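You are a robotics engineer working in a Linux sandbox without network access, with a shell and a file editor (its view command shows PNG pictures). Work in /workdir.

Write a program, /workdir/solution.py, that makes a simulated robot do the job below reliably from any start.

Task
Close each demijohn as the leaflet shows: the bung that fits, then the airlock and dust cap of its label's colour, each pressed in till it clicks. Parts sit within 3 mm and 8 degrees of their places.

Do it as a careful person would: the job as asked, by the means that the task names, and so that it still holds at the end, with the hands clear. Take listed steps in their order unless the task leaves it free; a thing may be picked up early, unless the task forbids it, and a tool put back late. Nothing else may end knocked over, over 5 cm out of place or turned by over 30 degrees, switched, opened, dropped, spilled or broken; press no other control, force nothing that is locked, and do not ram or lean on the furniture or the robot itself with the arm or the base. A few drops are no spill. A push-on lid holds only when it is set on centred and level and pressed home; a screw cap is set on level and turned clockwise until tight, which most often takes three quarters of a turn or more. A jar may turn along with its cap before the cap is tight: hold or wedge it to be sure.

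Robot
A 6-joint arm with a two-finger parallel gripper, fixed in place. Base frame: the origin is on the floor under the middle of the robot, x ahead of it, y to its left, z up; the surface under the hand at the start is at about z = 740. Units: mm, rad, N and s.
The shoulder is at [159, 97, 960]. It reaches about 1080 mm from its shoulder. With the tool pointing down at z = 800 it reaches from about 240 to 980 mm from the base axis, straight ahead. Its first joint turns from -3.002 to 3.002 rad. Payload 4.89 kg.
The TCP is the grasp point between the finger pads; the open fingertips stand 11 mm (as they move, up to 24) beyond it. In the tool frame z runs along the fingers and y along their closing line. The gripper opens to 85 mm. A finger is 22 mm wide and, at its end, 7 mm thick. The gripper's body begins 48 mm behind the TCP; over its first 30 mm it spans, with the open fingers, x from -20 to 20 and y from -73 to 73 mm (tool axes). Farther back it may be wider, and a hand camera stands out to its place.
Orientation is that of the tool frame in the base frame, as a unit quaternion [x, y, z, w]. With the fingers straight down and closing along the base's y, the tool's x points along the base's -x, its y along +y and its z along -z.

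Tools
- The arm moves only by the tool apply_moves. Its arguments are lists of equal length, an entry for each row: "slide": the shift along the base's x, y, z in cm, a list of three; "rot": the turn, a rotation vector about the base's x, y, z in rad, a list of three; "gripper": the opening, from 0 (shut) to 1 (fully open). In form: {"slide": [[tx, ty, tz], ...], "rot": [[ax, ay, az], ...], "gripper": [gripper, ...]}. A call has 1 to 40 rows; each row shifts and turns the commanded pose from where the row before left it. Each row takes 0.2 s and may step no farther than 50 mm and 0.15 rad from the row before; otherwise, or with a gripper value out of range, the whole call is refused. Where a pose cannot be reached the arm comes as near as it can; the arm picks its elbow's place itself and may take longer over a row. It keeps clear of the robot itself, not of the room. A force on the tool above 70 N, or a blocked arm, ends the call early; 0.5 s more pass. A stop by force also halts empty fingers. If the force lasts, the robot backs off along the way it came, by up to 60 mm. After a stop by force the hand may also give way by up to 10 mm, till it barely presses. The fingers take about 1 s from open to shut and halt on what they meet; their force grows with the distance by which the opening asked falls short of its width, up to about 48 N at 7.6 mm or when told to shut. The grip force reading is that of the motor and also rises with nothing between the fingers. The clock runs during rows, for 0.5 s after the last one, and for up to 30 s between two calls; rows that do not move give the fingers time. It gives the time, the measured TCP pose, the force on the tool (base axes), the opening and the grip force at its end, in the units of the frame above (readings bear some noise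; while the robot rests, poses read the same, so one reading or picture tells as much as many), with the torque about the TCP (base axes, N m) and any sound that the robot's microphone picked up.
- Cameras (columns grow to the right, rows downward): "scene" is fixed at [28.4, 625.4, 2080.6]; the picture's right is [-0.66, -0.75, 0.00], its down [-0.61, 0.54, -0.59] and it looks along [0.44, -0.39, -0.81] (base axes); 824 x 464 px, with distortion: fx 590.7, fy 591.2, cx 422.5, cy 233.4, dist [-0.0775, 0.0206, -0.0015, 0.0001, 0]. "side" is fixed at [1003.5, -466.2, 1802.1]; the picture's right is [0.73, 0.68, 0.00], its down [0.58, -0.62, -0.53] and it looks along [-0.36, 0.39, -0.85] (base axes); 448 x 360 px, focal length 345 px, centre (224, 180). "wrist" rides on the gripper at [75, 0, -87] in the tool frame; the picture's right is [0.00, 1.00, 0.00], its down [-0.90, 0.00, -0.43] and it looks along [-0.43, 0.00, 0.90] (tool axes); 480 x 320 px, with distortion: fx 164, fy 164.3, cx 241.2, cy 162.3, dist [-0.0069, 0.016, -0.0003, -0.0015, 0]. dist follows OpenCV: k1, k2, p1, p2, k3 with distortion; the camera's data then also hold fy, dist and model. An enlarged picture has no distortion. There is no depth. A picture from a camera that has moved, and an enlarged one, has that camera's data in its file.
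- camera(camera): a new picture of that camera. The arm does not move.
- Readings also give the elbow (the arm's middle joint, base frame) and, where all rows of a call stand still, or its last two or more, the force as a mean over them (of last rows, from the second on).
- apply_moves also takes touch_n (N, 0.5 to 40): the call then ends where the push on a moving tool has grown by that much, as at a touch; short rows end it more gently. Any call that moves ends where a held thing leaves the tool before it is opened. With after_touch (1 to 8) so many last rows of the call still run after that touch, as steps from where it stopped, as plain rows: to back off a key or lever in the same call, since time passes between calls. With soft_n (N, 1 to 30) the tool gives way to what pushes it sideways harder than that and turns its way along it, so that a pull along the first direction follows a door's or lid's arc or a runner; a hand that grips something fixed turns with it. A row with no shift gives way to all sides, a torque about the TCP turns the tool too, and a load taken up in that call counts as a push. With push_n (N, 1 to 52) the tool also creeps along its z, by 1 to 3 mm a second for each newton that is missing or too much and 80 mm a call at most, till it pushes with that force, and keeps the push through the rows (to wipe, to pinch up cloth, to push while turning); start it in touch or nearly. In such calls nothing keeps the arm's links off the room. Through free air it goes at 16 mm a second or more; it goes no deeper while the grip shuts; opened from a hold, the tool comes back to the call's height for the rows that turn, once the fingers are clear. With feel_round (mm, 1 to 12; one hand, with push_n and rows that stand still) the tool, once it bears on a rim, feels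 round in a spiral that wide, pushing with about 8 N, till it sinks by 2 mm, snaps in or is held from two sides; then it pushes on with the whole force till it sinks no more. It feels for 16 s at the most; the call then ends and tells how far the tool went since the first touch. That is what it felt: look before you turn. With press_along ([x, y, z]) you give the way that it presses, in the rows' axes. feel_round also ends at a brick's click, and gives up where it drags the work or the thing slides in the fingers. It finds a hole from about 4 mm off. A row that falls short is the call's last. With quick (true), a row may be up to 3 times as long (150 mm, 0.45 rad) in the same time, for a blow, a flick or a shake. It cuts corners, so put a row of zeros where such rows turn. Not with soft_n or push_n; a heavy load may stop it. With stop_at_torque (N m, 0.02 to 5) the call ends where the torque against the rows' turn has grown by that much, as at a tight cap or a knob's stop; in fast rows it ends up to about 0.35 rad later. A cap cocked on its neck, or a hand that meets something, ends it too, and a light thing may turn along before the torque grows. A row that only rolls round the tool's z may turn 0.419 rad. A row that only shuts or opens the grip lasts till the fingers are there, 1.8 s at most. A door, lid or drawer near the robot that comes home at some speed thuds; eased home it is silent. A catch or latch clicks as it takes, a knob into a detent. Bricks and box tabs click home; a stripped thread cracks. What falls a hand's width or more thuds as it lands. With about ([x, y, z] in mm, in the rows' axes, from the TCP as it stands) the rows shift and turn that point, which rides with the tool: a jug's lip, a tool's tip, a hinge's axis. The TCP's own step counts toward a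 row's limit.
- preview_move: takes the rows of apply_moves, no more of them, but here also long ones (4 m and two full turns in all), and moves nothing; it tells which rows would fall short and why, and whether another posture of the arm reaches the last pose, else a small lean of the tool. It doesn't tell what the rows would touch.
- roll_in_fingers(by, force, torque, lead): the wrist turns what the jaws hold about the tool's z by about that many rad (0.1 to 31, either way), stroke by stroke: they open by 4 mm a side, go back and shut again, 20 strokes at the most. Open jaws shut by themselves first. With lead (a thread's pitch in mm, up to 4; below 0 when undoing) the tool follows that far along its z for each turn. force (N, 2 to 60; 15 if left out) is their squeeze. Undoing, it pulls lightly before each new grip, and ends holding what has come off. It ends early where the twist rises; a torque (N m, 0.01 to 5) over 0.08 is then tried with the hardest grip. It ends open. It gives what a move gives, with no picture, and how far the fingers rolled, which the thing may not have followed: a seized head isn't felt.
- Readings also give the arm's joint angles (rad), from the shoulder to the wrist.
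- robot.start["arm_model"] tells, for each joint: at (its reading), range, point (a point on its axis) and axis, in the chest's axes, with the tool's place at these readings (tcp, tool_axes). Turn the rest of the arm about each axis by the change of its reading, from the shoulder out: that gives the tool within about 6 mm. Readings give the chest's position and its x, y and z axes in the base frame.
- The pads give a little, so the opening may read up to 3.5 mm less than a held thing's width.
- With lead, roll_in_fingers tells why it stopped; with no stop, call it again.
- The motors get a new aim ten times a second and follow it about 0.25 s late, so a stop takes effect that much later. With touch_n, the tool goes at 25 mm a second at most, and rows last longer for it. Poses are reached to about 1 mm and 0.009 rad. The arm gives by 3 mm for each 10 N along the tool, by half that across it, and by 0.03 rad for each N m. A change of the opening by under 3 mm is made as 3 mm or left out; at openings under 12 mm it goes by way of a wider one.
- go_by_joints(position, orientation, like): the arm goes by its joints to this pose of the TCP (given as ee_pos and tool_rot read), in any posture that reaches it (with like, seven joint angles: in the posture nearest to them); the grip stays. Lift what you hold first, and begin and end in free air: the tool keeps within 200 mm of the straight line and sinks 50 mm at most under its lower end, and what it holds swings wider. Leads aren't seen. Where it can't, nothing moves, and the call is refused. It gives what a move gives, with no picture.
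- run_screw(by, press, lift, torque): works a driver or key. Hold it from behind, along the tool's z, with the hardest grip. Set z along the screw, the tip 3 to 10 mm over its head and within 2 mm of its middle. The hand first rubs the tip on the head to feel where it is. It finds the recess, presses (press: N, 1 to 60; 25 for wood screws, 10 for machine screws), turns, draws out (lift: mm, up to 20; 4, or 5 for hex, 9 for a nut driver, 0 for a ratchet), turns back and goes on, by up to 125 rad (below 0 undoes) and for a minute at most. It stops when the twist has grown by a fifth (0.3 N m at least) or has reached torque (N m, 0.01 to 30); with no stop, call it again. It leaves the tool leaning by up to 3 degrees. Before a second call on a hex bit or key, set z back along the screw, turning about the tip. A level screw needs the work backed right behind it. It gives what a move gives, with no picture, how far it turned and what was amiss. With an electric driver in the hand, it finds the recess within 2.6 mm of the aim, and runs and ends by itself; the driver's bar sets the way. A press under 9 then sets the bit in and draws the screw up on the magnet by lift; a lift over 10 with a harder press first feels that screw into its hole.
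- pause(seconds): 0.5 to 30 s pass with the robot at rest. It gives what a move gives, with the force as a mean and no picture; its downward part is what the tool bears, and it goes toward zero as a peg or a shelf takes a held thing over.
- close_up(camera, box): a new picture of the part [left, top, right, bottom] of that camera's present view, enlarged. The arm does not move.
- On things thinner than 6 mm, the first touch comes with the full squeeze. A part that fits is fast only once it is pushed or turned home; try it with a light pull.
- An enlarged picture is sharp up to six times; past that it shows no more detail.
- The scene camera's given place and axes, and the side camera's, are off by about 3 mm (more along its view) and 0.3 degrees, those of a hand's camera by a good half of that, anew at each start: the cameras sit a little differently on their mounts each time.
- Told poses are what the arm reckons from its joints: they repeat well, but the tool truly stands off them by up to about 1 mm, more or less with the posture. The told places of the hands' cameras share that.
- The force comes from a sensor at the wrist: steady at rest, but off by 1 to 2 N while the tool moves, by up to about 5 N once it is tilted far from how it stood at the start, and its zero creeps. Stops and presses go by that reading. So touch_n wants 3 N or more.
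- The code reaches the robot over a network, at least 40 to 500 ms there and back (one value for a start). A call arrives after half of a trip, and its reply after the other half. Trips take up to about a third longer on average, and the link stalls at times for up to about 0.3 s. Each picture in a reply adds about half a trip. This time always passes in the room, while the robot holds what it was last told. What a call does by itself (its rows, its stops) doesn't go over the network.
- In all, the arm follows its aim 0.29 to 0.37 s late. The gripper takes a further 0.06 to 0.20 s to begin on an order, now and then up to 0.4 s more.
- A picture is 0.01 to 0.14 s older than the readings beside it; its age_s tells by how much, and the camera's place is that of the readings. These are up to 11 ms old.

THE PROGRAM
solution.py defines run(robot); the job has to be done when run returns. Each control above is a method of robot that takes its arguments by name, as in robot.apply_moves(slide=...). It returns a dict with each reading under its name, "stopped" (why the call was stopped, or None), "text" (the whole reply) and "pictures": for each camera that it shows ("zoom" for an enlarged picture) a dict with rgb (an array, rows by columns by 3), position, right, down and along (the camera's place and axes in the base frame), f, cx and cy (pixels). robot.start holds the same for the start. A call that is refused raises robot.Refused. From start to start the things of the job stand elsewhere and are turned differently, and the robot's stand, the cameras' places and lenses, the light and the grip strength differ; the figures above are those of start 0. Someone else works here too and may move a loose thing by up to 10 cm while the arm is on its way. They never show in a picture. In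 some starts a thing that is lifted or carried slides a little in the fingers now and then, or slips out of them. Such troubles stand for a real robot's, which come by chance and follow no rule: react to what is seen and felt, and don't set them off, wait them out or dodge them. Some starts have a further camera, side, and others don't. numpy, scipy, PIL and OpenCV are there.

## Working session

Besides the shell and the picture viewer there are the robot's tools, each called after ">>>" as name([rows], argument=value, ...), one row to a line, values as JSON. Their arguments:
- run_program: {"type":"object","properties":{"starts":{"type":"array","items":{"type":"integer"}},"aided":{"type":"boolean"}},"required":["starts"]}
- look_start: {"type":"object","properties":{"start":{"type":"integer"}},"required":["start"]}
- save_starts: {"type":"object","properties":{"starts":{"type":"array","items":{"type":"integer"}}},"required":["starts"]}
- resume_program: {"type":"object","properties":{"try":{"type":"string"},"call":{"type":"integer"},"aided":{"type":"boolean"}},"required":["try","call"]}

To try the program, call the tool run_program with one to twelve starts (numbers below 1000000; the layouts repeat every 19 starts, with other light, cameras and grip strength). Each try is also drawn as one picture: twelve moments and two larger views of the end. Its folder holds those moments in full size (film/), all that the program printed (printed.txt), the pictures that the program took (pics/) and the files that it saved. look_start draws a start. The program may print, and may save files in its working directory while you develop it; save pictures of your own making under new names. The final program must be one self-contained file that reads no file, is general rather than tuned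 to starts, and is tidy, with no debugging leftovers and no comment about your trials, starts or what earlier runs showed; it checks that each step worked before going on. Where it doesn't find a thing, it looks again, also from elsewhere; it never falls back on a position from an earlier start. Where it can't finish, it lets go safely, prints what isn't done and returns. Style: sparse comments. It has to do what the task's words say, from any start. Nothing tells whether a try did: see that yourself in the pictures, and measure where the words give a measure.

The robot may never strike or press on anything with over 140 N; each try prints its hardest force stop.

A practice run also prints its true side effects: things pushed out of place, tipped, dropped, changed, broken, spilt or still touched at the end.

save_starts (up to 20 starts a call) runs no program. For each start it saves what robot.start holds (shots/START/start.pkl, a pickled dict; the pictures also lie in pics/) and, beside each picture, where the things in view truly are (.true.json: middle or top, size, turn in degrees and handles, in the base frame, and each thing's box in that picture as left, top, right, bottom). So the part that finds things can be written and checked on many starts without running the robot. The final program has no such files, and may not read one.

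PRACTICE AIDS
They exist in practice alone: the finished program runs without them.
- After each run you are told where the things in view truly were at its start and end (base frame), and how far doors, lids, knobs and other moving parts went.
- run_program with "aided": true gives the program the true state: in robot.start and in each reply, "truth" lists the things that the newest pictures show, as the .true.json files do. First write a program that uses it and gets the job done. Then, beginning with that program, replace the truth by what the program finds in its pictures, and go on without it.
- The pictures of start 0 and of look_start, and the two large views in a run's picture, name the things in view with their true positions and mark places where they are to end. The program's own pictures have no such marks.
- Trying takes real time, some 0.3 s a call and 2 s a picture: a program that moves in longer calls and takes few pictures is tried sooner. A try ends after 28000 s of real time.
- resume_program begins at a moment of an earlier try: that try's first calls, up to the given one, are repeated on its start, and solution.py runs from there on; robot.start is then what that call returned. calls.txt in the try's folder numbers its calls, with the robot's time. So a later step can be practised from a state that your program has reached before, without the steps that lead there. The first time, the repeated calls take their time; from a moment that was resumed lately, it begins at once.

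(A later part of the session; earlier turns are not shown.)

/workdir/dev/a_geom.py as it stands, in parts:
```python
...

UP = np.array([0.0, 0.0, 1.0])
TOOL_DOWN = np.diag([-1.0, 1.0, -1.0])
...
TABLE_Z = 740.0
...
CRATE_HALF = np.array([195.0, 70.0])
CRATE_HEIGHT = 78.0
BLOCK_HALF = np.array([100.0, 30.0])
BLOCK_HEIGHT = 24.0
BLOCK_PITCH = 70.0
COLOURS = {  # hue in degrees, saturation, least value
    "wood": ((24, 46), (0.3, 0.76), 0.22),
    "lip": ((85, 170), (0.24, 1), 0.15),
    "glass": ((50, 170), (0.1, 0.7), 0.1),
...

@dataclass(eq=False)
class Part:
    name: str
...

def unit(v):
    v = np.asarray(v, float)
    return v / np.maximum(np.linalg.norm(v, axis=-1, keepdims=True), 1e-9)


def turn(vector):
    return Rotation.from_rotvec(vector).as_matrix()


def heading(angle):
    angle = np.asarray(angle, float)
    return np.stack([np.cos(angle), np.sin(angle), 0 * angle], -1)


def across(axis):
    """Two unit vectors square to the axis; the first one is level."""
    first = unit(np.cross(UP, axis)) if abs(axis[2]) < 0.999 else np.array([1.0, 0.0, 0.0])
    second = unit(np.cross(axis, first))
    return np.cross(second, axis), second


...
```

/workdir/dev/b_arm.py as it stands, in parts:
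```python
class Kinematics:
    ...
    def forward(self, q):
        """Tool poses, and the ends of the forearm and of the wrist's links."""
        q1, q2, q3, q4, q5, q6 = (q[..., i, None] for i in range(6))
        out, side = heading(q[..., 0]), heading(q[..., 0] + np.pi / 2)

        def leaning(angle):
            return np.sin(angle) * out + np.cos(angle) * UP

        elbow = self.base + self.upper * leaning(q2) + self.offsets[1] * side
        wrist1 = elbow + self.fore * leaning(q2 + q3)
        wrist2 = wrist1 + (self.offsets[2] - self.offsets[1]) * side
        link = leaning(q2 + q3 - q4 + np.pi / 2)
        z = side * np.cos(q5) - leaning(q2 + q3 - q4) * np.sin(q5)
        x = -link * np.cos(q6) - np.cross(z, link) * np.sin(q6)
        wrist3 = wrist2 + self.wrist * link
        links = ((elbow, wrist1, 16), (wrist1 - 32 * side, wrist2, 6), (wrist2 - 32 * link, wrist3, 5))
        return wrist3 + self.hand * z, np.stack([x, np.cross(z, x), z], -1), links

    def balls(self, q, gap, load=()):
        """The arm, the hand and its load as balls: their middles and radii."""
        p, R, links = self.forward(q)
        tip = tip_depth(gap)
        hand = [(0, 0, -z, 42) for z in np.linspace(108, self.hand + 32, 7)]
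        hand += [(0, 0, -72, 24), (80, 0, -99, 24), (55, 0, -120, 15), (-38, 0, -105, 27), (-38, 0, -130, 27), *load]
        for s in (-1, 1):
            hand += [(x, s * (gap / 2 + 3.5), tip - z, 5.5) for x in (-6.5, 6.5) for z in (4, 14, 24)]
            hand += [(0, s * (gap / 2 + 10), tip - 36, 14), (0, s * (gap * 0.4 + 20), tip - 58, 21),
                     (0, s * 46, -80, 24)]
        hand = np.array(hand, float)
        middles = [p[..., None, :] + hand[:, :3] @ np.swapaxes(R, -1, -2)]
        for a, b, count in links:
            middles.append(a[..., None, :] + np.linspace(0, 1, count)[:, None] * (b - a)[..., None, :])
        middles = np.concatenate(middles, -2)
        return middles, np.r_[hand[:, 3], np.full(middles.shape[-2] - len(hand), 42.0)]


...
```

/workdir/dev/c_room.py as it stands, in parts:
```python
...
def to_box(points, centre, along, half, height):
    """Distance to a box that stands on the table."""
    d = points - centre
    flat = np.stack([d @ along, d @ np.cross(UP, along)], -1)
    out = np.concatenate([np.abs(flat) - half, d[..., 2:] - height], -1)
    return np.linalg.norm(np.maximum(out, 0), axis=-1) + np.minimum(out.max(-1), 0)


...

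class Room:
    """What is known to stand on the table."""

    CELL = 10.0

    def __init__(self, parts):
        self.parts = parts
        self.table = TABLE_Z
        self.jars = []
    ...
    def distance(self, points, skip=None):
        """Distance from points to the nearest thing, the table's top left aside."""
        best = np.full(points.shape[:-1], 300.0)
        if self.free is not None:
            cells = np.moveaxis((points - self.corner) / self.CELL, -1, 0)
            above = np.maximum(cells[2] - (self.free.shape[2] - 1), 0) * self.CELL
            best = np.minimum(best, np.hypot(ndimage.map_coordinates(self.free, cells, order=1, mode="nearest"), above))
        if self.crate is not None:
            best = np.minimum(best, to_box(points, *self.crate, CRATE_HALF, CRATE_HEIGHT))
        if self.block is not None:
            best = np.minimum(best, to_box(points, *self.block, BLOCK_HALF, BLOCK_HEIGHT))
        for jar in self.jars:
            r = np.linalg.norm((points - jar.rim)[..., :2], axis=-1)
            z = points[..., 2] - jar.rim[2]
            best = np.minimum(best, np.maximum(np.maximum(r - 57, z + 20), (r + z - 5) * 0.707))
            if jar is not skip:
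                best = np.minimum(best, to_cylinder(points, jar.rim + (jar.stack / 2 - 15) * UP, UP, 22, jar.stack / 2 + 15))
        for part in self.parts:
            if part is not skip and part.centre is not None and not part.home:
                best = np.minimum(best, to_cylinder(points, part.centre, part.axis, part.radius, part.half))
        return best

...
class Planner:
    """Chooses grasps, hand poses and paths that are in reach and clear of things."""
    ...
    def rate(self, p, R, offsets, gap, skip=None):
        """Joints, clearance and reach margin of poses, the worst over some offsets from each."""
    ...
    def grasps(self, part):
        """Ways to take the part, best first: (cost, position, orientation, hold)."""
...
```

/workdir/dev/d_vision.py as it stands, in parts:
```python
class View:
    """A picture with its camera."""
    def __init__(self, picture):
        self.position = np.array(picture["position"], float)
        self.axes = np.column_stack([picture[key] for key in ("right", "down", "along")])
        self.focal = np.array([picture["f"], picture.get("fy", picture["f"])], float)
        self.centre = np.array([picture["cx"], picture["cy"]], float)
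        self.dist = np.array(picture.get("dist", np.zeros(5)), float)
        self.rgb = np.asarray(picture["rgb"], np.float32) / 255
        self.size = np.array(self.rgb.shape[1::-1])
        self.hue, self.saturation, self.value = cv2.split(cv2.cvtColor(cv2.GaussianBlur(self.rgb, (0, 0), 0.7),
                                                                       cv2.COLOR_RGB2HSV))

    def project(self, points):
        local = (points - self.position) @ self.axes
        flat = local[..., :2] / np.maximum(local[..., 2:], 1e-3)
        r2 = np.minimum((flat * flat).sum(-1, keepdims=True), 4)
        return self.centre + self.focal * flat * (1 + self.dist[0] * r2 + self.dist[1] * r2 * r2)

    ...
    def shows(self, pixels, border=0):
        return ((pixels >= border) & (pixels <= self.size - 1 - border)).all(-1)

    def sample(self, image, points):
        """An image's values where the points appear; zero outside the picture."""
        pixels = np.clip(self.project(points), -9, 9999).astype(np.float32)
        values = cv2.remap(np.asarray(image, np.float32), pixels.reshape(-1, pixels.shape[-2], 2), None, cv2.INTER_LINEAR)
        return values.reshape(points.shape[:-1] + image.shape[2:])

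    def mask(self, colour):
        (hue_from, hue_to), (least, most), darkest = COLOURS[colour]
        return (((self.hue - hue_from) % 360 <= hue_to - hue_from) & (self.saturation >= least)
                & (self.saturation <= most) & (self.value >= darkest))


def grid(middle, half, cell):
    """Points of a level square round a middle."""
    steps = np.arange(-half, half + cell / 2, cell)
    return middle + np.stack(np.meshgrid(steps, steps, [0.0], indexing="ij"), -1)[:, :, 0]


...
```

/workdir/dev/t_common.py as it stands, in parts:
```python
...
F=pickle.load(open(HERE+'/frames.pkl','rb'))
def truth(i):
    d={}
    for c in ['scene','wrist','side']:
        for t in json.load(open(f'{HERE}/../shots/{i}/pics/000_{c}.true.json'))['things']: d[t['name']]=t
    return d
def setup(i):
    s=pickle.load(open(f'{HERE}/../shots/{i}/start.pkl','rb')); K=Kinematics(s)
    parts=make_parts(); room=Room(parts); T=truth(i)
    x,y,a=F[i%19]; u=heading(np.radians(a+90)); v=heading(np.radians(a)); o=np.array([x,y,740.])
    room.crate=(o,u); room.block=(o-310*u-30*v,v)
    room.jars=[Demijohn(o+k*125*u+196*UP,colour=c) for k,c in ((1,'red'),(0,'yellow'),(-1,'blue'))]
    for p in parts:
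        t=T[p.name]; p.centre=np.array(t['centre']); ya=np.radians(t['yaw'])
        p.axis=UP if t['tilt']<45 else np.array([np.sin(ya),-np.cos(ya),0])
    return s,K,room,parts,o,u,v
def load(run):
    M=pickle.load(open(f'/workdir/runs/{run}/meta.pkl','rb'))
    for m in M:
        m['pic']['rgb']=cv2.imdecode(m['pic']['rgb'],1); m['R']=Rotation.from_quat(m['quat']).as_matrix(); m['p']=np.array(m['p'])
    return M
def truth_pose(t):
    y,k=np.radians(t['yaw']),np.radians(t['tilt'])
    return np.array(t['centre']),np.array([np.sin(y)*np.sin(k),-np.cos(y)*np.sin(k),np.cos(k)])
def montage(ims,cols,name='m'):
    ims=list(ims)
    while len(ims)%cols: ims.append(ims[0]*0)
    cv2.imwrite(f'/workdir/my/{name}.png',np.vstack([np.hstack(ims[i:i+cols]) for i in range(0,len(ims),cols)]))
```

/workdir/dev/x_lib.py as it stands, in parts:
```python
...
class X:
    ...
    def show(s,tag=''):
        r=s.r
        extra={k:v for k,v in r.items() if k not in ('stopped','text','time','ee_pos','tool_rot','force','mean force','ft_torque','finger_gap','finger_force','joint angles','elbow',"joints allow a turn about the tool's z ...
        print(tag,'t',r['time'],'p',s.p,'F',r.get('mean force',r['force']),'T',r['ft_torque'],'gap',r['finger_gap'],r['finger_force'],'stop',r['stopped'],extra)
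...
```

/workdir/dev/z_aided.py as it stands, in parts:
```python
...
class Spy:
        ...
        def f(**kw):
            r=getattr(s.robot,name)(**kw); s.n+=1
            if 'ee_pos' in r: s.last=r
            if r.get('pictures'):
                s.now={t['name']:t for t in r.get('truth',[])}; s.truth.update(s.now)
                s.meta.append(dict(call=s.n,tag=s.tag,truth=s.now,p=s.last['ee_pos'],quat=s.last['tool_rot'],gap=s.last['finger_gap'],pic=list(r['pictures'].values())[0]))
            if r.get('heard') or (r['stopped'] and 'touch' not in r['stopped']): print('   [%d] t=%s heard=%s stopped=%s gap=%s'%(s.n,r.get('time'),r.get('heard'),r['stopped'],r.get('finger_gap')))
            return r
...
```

View /workdir/my/m.png

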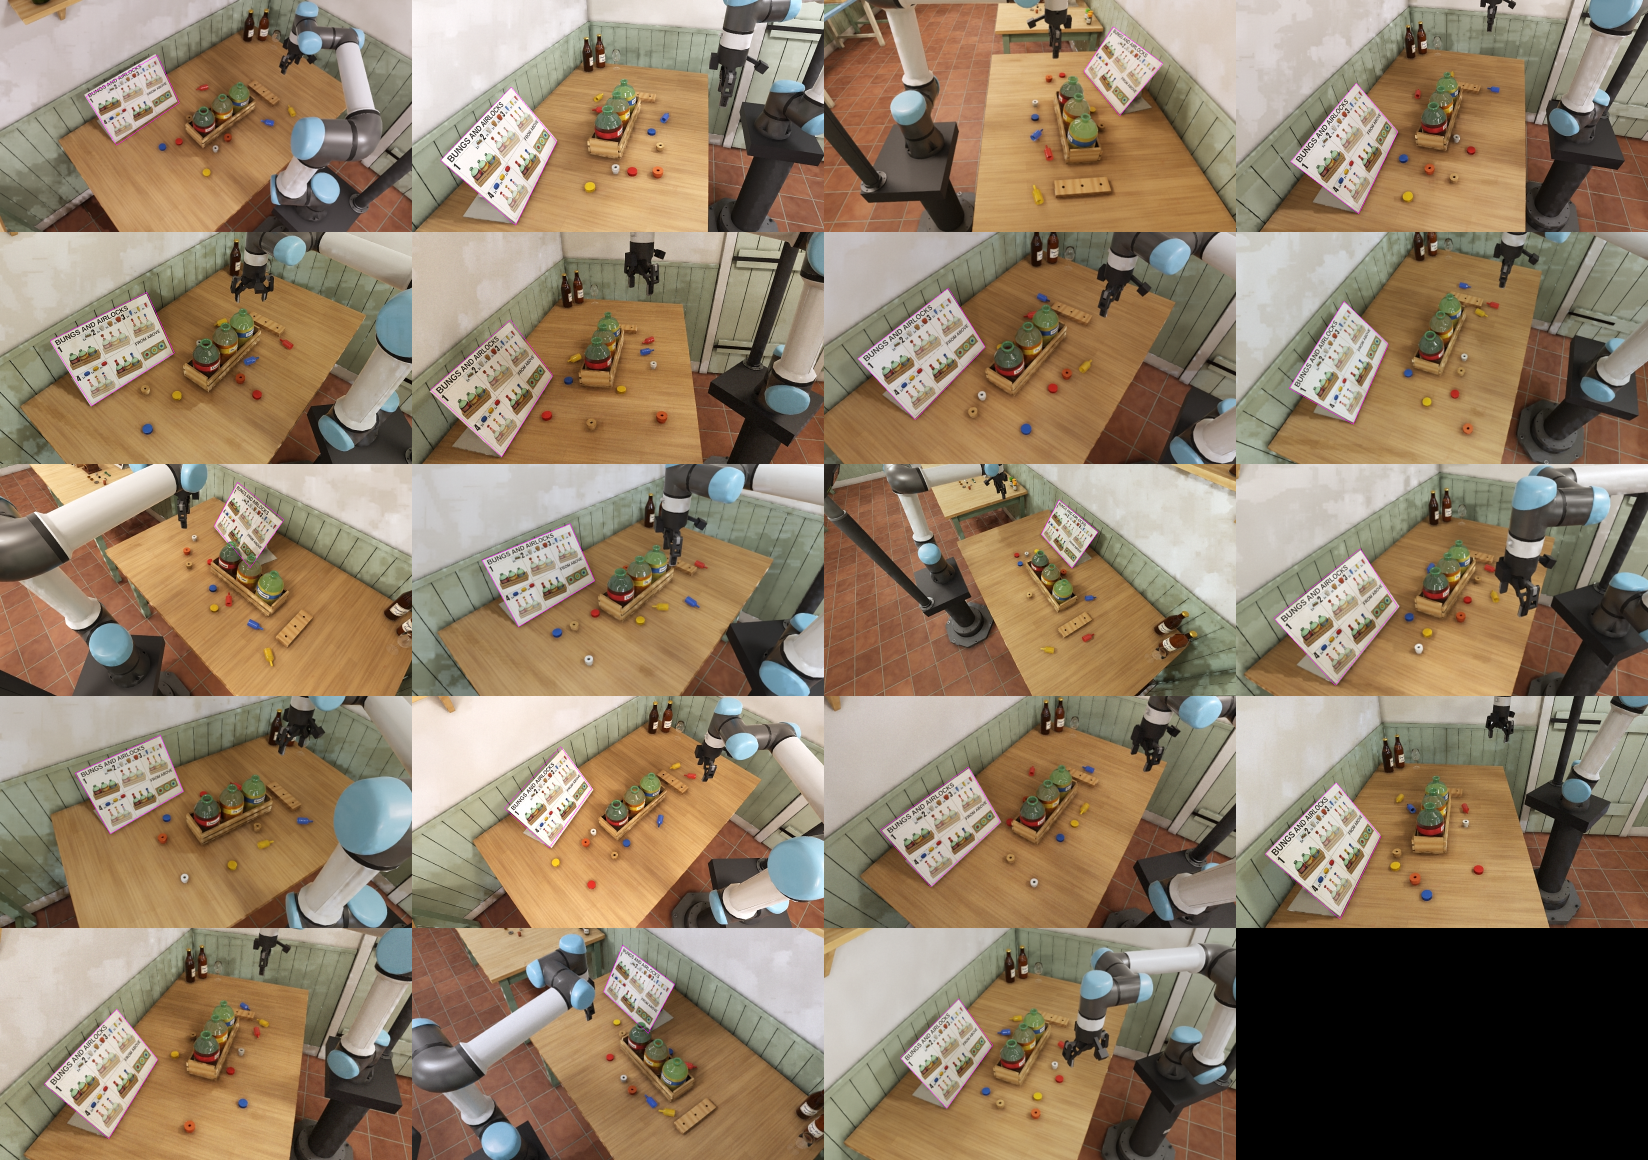

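```bash
cd /workdir; python3 - <<'E'
import pickle,cv2,numpy as np,glob
M=pickle.load(open('runs/006_start14/meta.pkl','rb'))
ims=[cv2.resize(cv2.imdecode(M[i]['pic']['rgb'],1)[...,::-1],(720,480),interpolation=cv2.INTER_CUBIC) for i in (10,11,20,36,37,17)]
cv2.imwrite('my/m.png',np.vstack([np.hstack(ims[i:i+2]) for i in (0,2,4)]))
E
```

```text
(no output)
```

View /workdir/my/m.png

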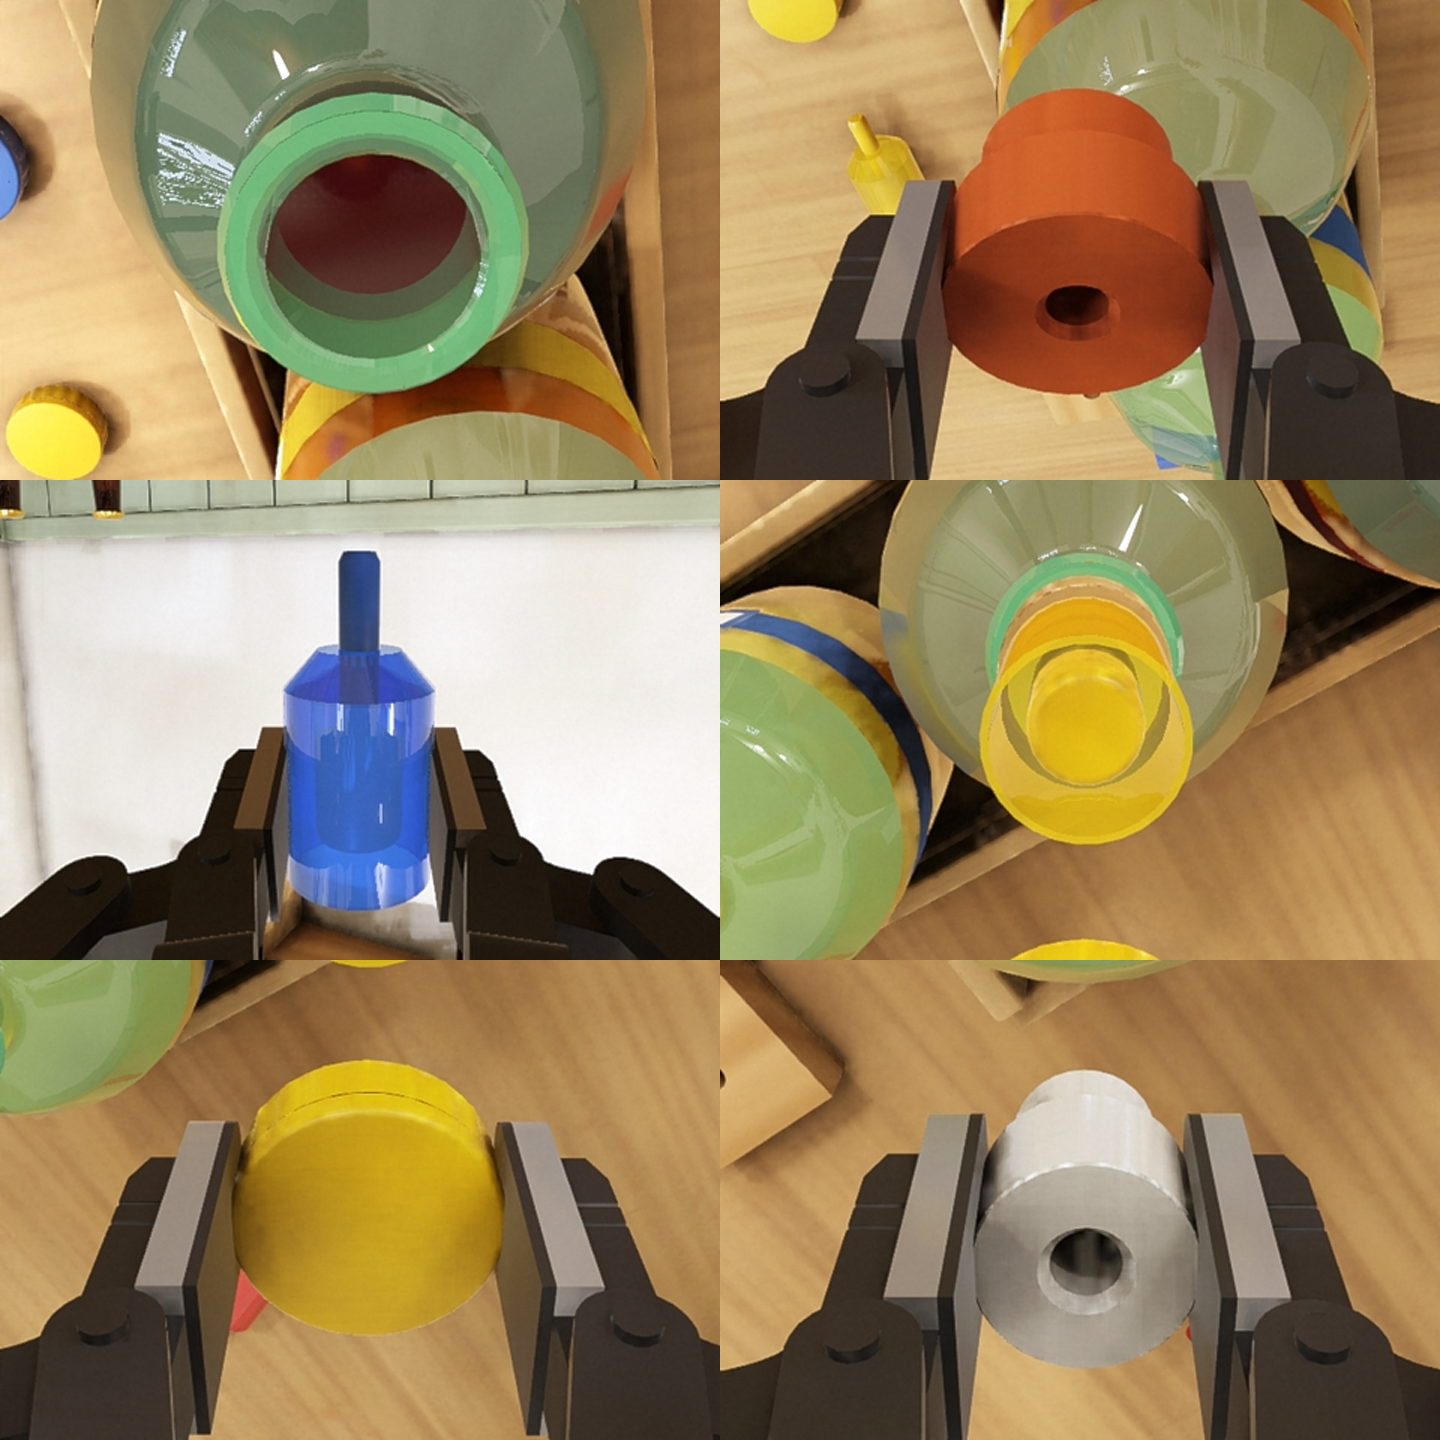

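```bash
cd /workdir/dev; python3 - <<'E'
s=open('a_geom.py').read()
a=s.index('@dataclass(eq=False)\nclass Part'); b=s.index('def unit(v)')
s=s[:a]+'''class Shape:
    """A solid of revolution, given by its cross-section as (station along the axis, radius) corners."""

    CELL = 0.25

    def __init__(self, corners, colour):
        self.corners, self.colour = np.array(corners, float), colour
        self.half, self.radius = np.abs(self.corners).max(0)
        self.size = np.hypot(self.half, self.radius)
        self.section = np.zeros((2 * int(self.half / self.CELL) + 9, int(self.radius / self.CELL) + 5), np.uint8)
        cv2.fillPoly(self.section, [self.cells(*self.corners.T)[::-1].T.copy()], 1)
        self.core = cv2.erode(self.section, np.ones((5, 5)))

    def cells(self, station, radius):
        rows, columns = self.section.shape
        return np.array([np.clip(station / self.CELL + rows / 2, 0, rows - 1),
                         np.clip(radius / self.CELL + 0.5, 0, columns - 1)], np.int32)

    def covers(self, points, axis, section):
        """Which points, given from the middle, lie in the solid."""
        station = points @ axis
        radius = np.sqrt(np.maximum((points * points).sum(-1) - station ** 2, 0))
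        return section[tuple(self.cells(station, radius))] > 0

    def edges(self, axis, eye):
        """Points on the rims and the outline that an eye sees, with their directions; all from the middle."""
        first, second = across(axis)
        bearing, off_axis = np.arctan2(eye @ second, eye @ first), np.hypot(eye @ first, eye @ second)
        points, tangents = [], []

        def spoke(angle):
            return np.multiply.outer(np.cos(angle), first) + np.multiply.outer(np.sin(angle), second)

        for (s, r), (next_s, next_r) in zip(self.corners, np.roll(self.corners, -1, 0)):
            angles = np.linspace(0, 2 * np.pi, int(14 * np.sqrt(r)), endpoint=False)
            points.append(s * axis + r * spoke(angles))
            tangents.append(spoke(angles + np.pi / 2))
            if next_s - s > 3:
                cosine = (r + (next_r - r) / (next_s - s) * (eye @ axis - s)) / max(off_axis, 1e-6)
                for angle in bearing + np.array([-1, 1]) * np.arccos(cosine) if abs(cosine) < 1 else ():
                    a, b = s * axis + r * spoke(angle), next_s * axis + next_r * spoke(angle)
                    points.append(np.linspace(a, b, int((next_s - s) / 1.2) + 2)[1:-1])
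                    tangents.append(np.tile(unit(b - a), (len(points[-1]), 1)))
        points, tangents = np.vstack(points), np.vstack(tangents)
        sight = points[:, None] + np.geomspace(0.8, 2 * self.size, 30)[:, None] * unit(eye - points)[:, None]
        seen = ~self.covers(sight, axis, self.core).any(1)
        return points[seen], tangents[seen]


@dataclass(eq=False)
class Part:
    name: str
    kind: str
    shape: Shape
    grip_at: float      # station where the pads take it
    bare_to: float      # the fingers have to stay above this station while it goes in
    sinks: float        # how far its lower end goes below the rim that takes it
    centre: np.ndarray = None
    axis: np.ndarray = None
    home: bool = False

    def __post_init__(self):
        self.half, self.radius, self.colour = self.shape.half, self.shape.radius, self.shape.colour


def make_parts():
    parts = []
    for name, colour, head, plug in (("rubber", "orange", 19.75, 15.8), ("cork", "tan", 17.25, 13.0),
                                     ("silicone", "white", 14.5, 10.5)):
        corners = ((-15, 4.5), (-15, plug - 1.5), (-12, plug), (1, plug), (1, head), (15, head), (15, 6), (12, 4.5))
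        parts.append(Part(f"{name} bung", "bung", Shape(corners, colour), 8, -5, 16))
    for colour in ("red", "yellow", "blue"):
        corners = ((-35, 0), (-35, 3), (-33, 3.8), (-15, 3.8), (-15, 9.5), (-7, 16), (35, 16), (35, 14.8), (34.9, 0))
        parts.append(Part(f"{colour} airlock", "airlock", Shape(corners, colour), 15, -10, 20))
        corners = ((-7, 16.5), (-7, 18.75), (6, 18.75), (7, 17.75), (7, 0), (2, 0), (2, 16.5))
        parts.append(Part(f"{colour} dust cap", "cap", Shape(corners, colour), 3, -30, 9))
    return parts


def make_lips():
    """The rims of the three necks, the widest first."""
    return [Shape(((-5, bore), (-5, outer), (0, outer), (0, bore)), "lip")
            for outer, bore in ((23, 16.3), (20.25, 13.35), (17.5, 10.85))]


'''+s[b:]
open('a_geom.py','w').write(s)
s=open('d_vision.py').read()
s=s.replace('''def grid(middle''','''    def edge_field(self, blur):
        """Edges as doubled-angle vectors, weak and strong ones alike near unit length."""
        if blur not in self.fields:
            smooth = cv2.GaussianBlur(self.rgb, (0, 0), blur) * blur * 2.5 / 8
            gx, gy = cv2.Sobel(smooth, -1, 1, 0), cv2.Sobel(smooth, -1, 0, 1)
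            xx, yy, xy = (gx * gx).sum(-1), (gy * gy).sum(-1), (gx * gy).sum(-1)
            strength = np.sqrt(xx + yy) + 1e-6
            nearby = cv2.dilate(strength, np.ones((2 * int(2 * blur) + 1,) * 2))
            self.fields[blur] = np.dstack([xx - yy, 2 * xy]) / (strength * (nearby + 0.05))[..., None]
        return self.fields[blur]


def refine(score, mean, root, count=300, keep=25):
    """One round of a cross-entropy search: the new mean and spread."""
    samples = mean + RANDOM.standard_normal((count, len(mean))) @ root.T
    best = samples[np.argsort(-score(samples))[:keep]]
    spread = 0.6 * np.cov(best.T) + 0.4 * (best - mean).T @ (best - mean) / keep + 0.05 * root @ root.T
    return best.mean(0), np.linalg.cholesky(spread)


@dataclass
class Fit:
    centre: np.ndarray
    axis: np.ndarray
    edge: float         # how well the model's edges lie on the picture's
    fill: float         # share of the model that has the right colour
    spill: float        # share of its surroundings that has it too

    @property
    def score(self):
        return self.edge + 0.5 * (self.fill - self.spill)


def fit(view, shape, centre, axis, shifts, spin=None, hidden=None, rounds=10):
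    """Fit a shape to a picture. It may move by about these shifts and turn by about the rotation vector spin;
    hidden tells which points the picture can't show."""
    moves = np.vstack([shifts, np.zeros(3)])
    spin = np.zeros(3) if spin is None else spin
    colour = view.mask(shape.colour).astype(np.float32)
    mean, root = np.zeros(len(moves)), np.eye(len(moves))
    scale = view.focal[0] / np.linalg.norm(view.position - centre)

    def shown(points):
        return view.shows(view.project(points), 2) & (True if hidden is None else ~hidden(points))

    for step in range(rounds + 1):
        middle, up = centre + mean @ moves, turn(mean[-1] * spin) @ axis
        eye = view.position - middle
        points, tangents = shape.edges(up, eye)
        sheet = RANDOM.uniform(-1, 1, (500, 2)) @ np.array(across(unit(eye))) * (shape.size + 4)
        rays = sheet[:, None] + np.linspace(-1, 1, 40)[:, None] * shape.size * unit(sheet - eye)[:, None]
        hit = shape.covers(rays, up, shape.section).any(1)
        seen, usable = shown(middle + points), shown(middle + sheet)
        if seen.sum() < 20 or (usable & hit).sum() < 10 or (usable & ~hit).sum() < 10:
            return Fit(middle, up, 0, 0, 0)
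        points, tangents, sheet, hit = points[seen], tangents[seen], sheet[usable], hit[usable]
        run = unit(view.project(middle + points + 0.1 * tangents) - view.project(middle + points))
        normals = np.column_stack([run[:, 1] ** 2 - run[:, 0] ** 2, -2 * run[:, 0] * run[:, 1]])
        unsure = scale * (np.linalg.norm(root.T @ moves) / 2 + np.linalg.norm(root[-1]) * np.linalg.norm(spin) * shape.half / 2)
        field = view.edge_field(1.2 if step > rounds - 3 else float(1.2 * 2 ** np.clip(np.round(np.log2(unsure / 3)), 0, 2)))

        def measures(samples):
            delta = samples - mean
            placed = middle + (delta @ moves)[:, None] + np.vstack([points, sheet]) @ np.swapaxes(turn(delta[:, -1:] * spin), 1, 2)
            edge = (view.sample(field, placed[:, :len(points)]) * normals).sum(-1).mean(1)
            tint = view.sample(colour, placed[:, len(points):])
            return edge, tint[:, hit].mean(1), tint[:, ~hit].mean(1)

        def score(samples):
            edge, fill, spill = measures(samples)
            return edge + (step < rounds - 3) * (fill - spill) - 0.004 * (samples ** 2).sum(1)

        if step < rounds:
            mean, root = refine(score, mean, root)
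    return Fit(middle, up, *(float(value[0]) for value in measures(mean[None])))


def grid(middle''').replace('''(self.value >= darkest))


    def edge''','''(self.value >= darkest))

    def edge''').replace('''cv2.COLOR_RGB2HSV))
''','''cv2.COLOR_RGB2HSV))
        self.fields = {}
''')
open('d_vision.py','w').write(s)
s=open('a_geom.py').read()
s=s.replace('UP = np.array','RANDOM = np.random.default_rng(0)\nUP = np.array',1)
open('a_geom.py','w').write(s)
E
cat >> t_common.py <<'E'
def draw(V,shape,f,text='',scale=1,hidden=None):
    im=cv2.resize((V.rgb[...,::-1]*255).astype(np.uint8),None,fx=scale,fy=scale,interpolation=cv2.INTER_CUBIC if scale>1 else cv2.INTER_AREA)
    if f is not None:
        P,_=shape.edges(f.axis,V.position-f.centre); P=P+f.centre
        if hidden: P=P[~hidden(P)]
        for p in V.project(P): cv2.circle(im,tuple(np.round(((p+.5)*scale-.5)*16).astype(int).tolist()),12,(255,0,255),-1,cv2.LINE_AA,4)
        text+=f' e{f.edge:.2f} f{f.fill:.2f} s{f.spill:.2f}'
    cv2.putText(im,text,(4,14),0,0.45,(0,0,0),3); cv2.putText(im,text,(4,14),0,0.45,(255,255,255),1)
    return im
E
cat > t_f1.py <<'E'
from t_common import *
parts={p.name:p for p in make_parts()}; lips=make_lips()
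M=load('006_start14'); ims=[]
for i,m in enumerate(M):
    V=View(m['pic']); tag=m['tag']; t0=time.time()
    if tag[0]=='neck' or (tag[0]=='mouth' and 'bung' in tag[1]):
        g=tag[-1]; fs=[fit(V,l,g,UP,np.diag([3,3,1.])) for l in lips]; k=int(np.argmax([f.score for f in fs])); f=fs[k]; sh=lips[k]; print(i,tag[0],[round(f.score,2) for f in fs],f.centre)
    elif tag[0]=='locate' and i<25:
        p=parts[tag[1]]; sh=p.shape; c,a=truth_pose(m['truth'][p.name]); f=fit(V,sh,c+[2,-2,0],a,np.diag([3,3,1.]),UP*.1*(p.kind=='airlock')); print(i,tag[:2],f.centre-c,f.axis-a)
    elif tag[0]=='hold' and i not in (32,34):
        p=parts[tag[1]]; sh=p.shape; c=np.array(m['truth'][p.name]['centre']); a=m['R']@tag[3]; f=fit(V,sh,m['p']+m['R']@tag[2],a,np.diag([2,1,2.])@m['R'].T,m['R'][:,1]*.05); print(i,tag[:2],(f.centre-c)@m['R'],(f.axis-a)@m['R'])
    else: continue
    ims.append(draw(V,sh,f,f'{i} {time.time()-t0:.1f}s',.85))
montage(ims,4)
E
python3 t_f1.py
```

```text
0 neck [0.97, 0.47, 0.27] [ 545.15 -507.78  935.58]
1 neck [0.5, 0.93, 0.46] [ 456.48 -596.35  937.78]
2 neck [0.22, 0.56, 0.95] [ 368.97 -684.83  935.04]
9 ('locate', 'rubber bung') [-0.98 -1.29 -1.8 ] [0. 0. 0.]
10 mouth [0.87, 0.59, 0.34] [ 544.68 -510.83  935.42]
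11 ('hold', 'rubber bung') [-2.68  1.34  4.59] [-0.02  0.    0.  ]
12 ('locate', 'cork bung') [ 2.31 -0.87 -3.44] [0. 0. 0.]
13 mouth [0.45, 0.89, 0.5] [ 458.09 -598.29  935.44]
14 ('hold', 'cork bung') [-2.29  0.69  3.72] [-0.04  0.    0.  ]
15 ('locate', 'silicone bung') [ 1.43  0.36 -2.09] [0. 0. 0.]
16 mouth [0.29, 0.45, 0.81] [ 369.55 -686.42  936.15]
17 ('hold', 'silicone bung') [-2.32  1.58  4.75] [-0.04  0.    0.  ]
18 ('locate', 'blue airlock') [-1.3  -1.07 -3.49] [-0.01 -0.01  0.  ]
20 ('hold', 'blue airlock') [-2.79  0.72  5.49] [-0. -0.  0.]
21 ('locate', 'yellow airlock') [ 0.43 -2.42 -3.99] [-0.  0.  0.]
23 ('hold', 'yellow airlock') [-3.24  1.21  5.66] [ 0. -0. -0.]
24 ('locate', 'red dust cap') [-2.   -0.89 -1.93] [0. 0. 0.]
30 ('hold', 'red dust cap') [-2.01  1.26  3.71] [ 0.01  0.   -0.  ]
37 ('hold', 'yellow dust cap') [-3.35  1.46  3.64] [0.02 0.   0.  ]
```

View /workdir/my/m.png

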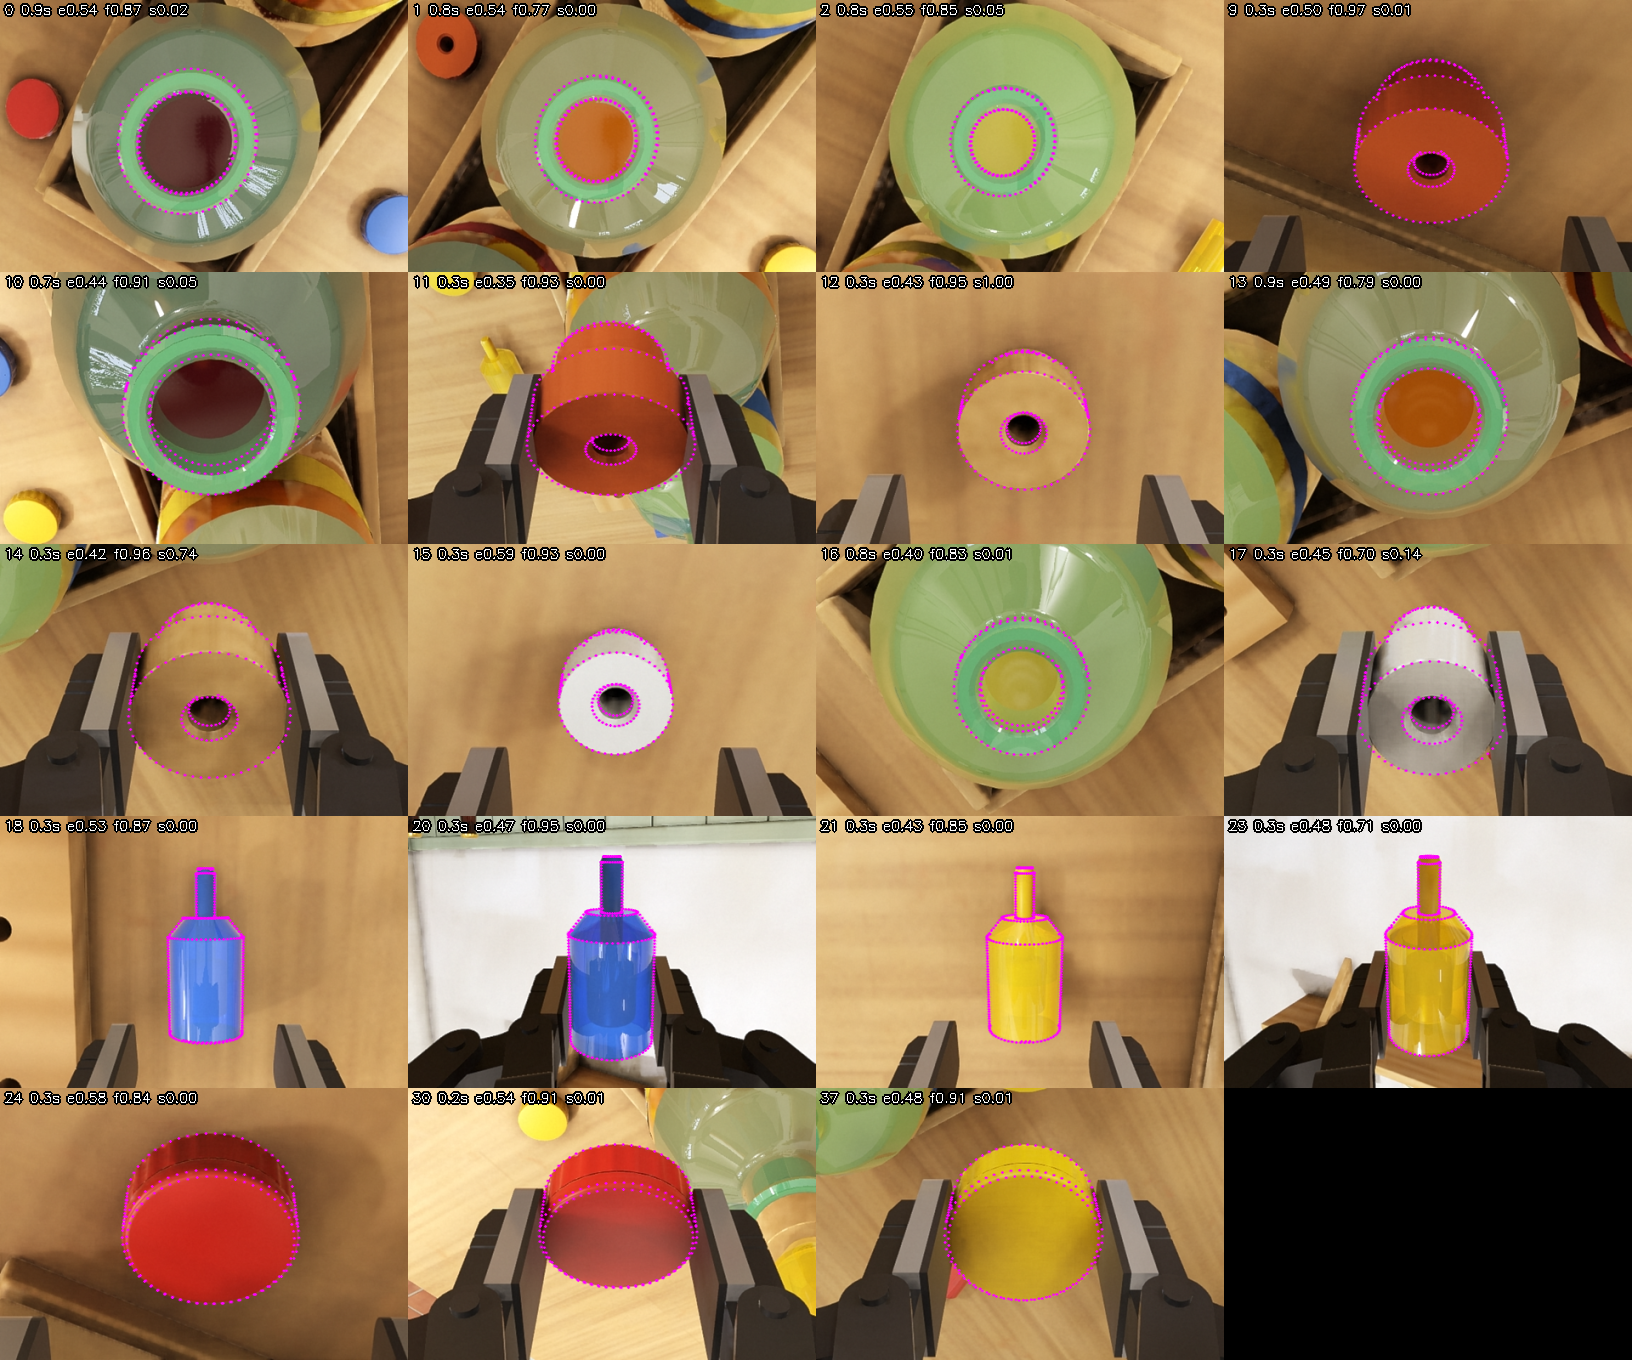

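```bash
cd /workdir/dev; python3 - <<'E'
s=open('a_geom.py').read()
s=s.replace('CRATE_HEIGHT = 78.0\n','CRATE_HEIGHT = 78.0\nCRATE_END_HEIGHT = 93.0\n')
s=s.replace('BLOCK_PITCH = 70.0\n','BLOCK_PITCH = 70.0\nLEAFLET_SIZE = np.array([424.0, 305.0])\nLEAFLET_LEAN = np.radians(29.5)\n')
open('a_geom.py','w').write(s)
s=open('b_arm.py').read()
s=s.replace('(wrist1 - 32 * side, wrist2, 6), (wrist2 - 32 * link, wrist3, 5))','(wrist1 - 22 * side, wrist2, 7), (wrist2 - 22 * link, wrist3, 6))').replace('(elbow, wrist1, 16)','(elbow, wrist1, 22)').replace('len(hand), 42.0)','len(hand), 40.0)')
s=s.replace('hand = [(0, 0, -z, 42) for z in np.linspace(108, self.hand + 32, 7)]','hand = [(0, 0, -z, 41) for z in np.linspace(108, self.hand + 22, 7)]')
open('b_arm.py','w').write(s)
s=open('c_room.py').read()
a=s.index('class Room:'); b=s.index('        for jar in self.jars:')
s=s[:a]+'''def to_leaflet(points, foot, along):
    """Distance to the wedge that the leaflet and its stand fill."""
    d = points - foot
    back = d @ np.cross(along, UP)
    depth, height = LEAFLET_SIZE[1] * np.sin(LEAFLET_LEAN), LEAFLET_SIZE[1] * np.cos(LEAFLET_LEAN)
    side = np.max([d[..., 2] * np.sin(LEAFLET_LEAN) - back * np.cos(LEAFLET_LEAN), d[..., 2] - height, back - depth - 20], 0)
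    out = np.stack([np.abs(d @ along) - LEAFLET_SIZE[0] / 2, side], -1)
    return np.linalg.norm(np.maximum(out, 0), axis=-1) + np.minimum(out.max(-1), 0)


class Room:
    """What is known to stand on the table."""

    CELL = 10.0
    HALF = 900.0

    def __init__(self, parts):
        self.parts = parts
        self.table = TABLE_Z
        self.jars = []
        self.crate = None       # middle on the table, long direction
        self.block = None
        self.leaflet = None
        self.to_unknown = None  # maps round the crate: distance to other tall things, and to the table's edge
        self.to_edge = None

    def on_map(self, image, points):
        cells = ((points - self.crate[0])[..., :2] + self.HALF) / self.CELL
        return ndimage.map_coordinates(image, np.moveaxis(cells, -1, 0), order=1, mode="nearest")

    def distance(self, points, skip=None, loose=True):
        """Distance from points to the nearest thing, the table's top left aside."""
        best = np.full(points.shape[:-1], 300.0)
        if self.to_unknown is not None:
            best = np.minimum(best, np.hypot(self.on_map(self.to_unknown, points), np.maximum(points[..., 2] - self.table - 300, 0)))
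        if self.leaflet is not None:
            best = np.minimum(best, to_leaflet(points, *self.leaflet) - 3)
        if self.crate is not None:
            middle, along = self.crate
            best = np.minimum(best, to_box(points, middle, along, CRATE_HALF, CRATE_HEIGHT))
            for end in middle + np.outer([-1, 1], along) * (CRATE_HALF[0] - 6):
                best = np.minimum(best, to_box(points, end, along, (6, CRATE_HALF[1]), CRATE_END_HEIGHT))
        if self.block is not None and loose:
            best = np.minimum(best, to_box(points, *self.block, BLOCK_HALF, BLOCK_HEIGHT))
'''+s[b:]
s=s.replace('        for part in self.parts:\n            if part is not skip','        for part in self.parts if loose else ():\n            if part is not skip')
open('c_room.py','w').write(s)
s=open('t_common.py').read()
s=s.replace("room.block=(o-310*u-30*v,v)","room.block=(o-310*u-30*v,v); lu,lv,la=LEAF[i%19]; room.leaflet=(o+lu*u+lv*v,heading(np.radians(a+90+la)))")
s=s.replace("def truth(i):","LEAF=[(317,256,.9),(360,206,8.5),(287,207,12.4),(336,180,1.9),(350,221,-7.4),(368,225,-2.8),(277,182,2.9),(319,224,7.3),(266,156,-16.2),(286,227,-2.5),(253,218,-.3),(417,146,1.8),(317,234,10.1),(262,211,18.3),(388,164,-4.4),(310,247,-2),(371,229,2.3),(397,113,.9),(226,184,1)]\ndef truth(i):")
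open('t_common.py','w').write(s)
E
cat t_plan2.py; cat > t_plan3.py <<'E'
from t_common import *
for i in range(19):
    s,K,room,parts,o,u,v=setup(i); P=Planner(K,room); out=[]; t0=time.time()
    for p in parts:
        res=[]
        for st in (0,{'bung':14,'airlock':64,'cap':69}[p.kind]):
            for j in room.jars: j.stack=st
            g=P.grasps(p)
            if g:
                q,cl,mg=P.rate(g[0][1][None],g[0][2][None],-np.array([0,25,55])[None,:,None]*g[0][2][None,None,:,2],g[0][3].gap,p)
            res.append((round(g[0][0],1),round(cl[0]),round(mg[0],2),round(np.degrees(np.arccos(-g[0][2][2,2])))) if g else None)
        if res[1] is None or res[1][0]>1.6: out.append(f"{p.name} uv=({(p.centre-o)@u:.0f},{(p.centre-o)@v:.0f}) r={np.linalg.norm((p.centre-K.base)[:2]):.0f} {[tuple(map(float,r)) if r else None for r in res]}")
    print(i,f'{time.time()-t0:.1f}s',*out,sep='\n    ')
E
python3 t_plan3.py
```

```text
from t_common import *
for i in range(19):
    s,K,room,parts,o,u,v=setup(i); P=Planner(K,room)
    for p in parts:
        res=[]
        for st in (0,14,64):
            for j in room.jars: j.stack=st
            G=P.grasps(p); res.append((len(G),G[0][0] if G else 99))
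        need={'bung':1,'airlock':2,'cap':2}[p.kind]
        if res[need][1]>2:
            d=p.centre-K.base; rad=unit(d*[1,1,0])
            print(i,p.name,'uv %.0f %.0f'%((p.centre-o)@u,(p.centre-o)@v),'r %.0f'%np.hypot(*d[:2]),'stem vs radial %.0f'%np.degrees(np.arctan2(np.cross(rad,-p.axis)[2],-p.axis@rad)) if p.kind=='airlock' else '',[(n,round(float(c),1)) for n,c in res])
0
    2.1s
1
    2.0s
2
    1.8s
    yellow dust cap uv=(121,115) r=782 [(1.6, 26.0, 0.18, 15.0), (1.7, 14.0, 0.42, 15.0)]
3
    2.0s
4
    1.9s
    blue airlock uv=(-59,-118) r=490 [(3.1, 6.0, 0.46, 38.0), (3.1, 6.0, 0.46, 38.0)]
5
    1.9s
    yellow airlock uv=(28,146) r=876 [(0.8, 20.0, 0.32, 8.0), None]
    blue dust cap uv=(177,126) r=831 [(0.9, 14.0, 0.69, 0.0), None]
6
    1.7s
    red airlock uv=(-205,137) r=895 [(2.0, 10.0, 0.32, 17.0), (2.3, 6.0, 0.39, 45.0)]
    yellow dust cap uv=(34,126) r=861 [(1.1, 15.0, 0.26, 0.0), None]
7
    2.0s
    blue dust cap uv=(236,77) r=846 [(1.1, 20.0, 0.54, 8.0), None]
8
    2.0s
9
    1.9s
    red dust cap uv=(235,51) r=730 [(1.1, 18.0, 1.04, 8.0), (2.4, 9.0, 0.79, 23.0)]
10
    1.6s
    blue airlock uv=(-222,165) r=974 [(2.4, 15.0, 0.0, 11.0), None]
11
    1.9s
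    blue dust cap uv=(249,69) r=813 [(0.9, 27.0, 0.77, 8.0), (2.4, 9.0, 0.9, 23.0)]
12
    1.9s
13
    1.8s
14
    1.7s
    red airlock uv=(-207,226) r=991 [(2.3, 10.0, 0.13, 17.0), None]
    red dust cap uv=(161,107) r=810 [(2.0, 9.0, 0.34, 15.0), None]
15
    1.5s
    yellow dust cap uv=(284,122) r=935 [(1.4, 26.0, 0.11, 8.0), None]
16
    2.0s
17
    1.9s
    red airlock uv=(-105,136) r=873 [(1.3, 10.0, 0.28, 8.0), None]
    blue dust cap uv=(25,117) r=855 [(1.6, 12.0, 0.26, 8.0), None]
18
    1.7s
    blue dust cap uv=(288,62) r=876 [(0.4, 31.0, 0.41, 0.0), (1.8, 14.0, 0.88, 23.0)]
```

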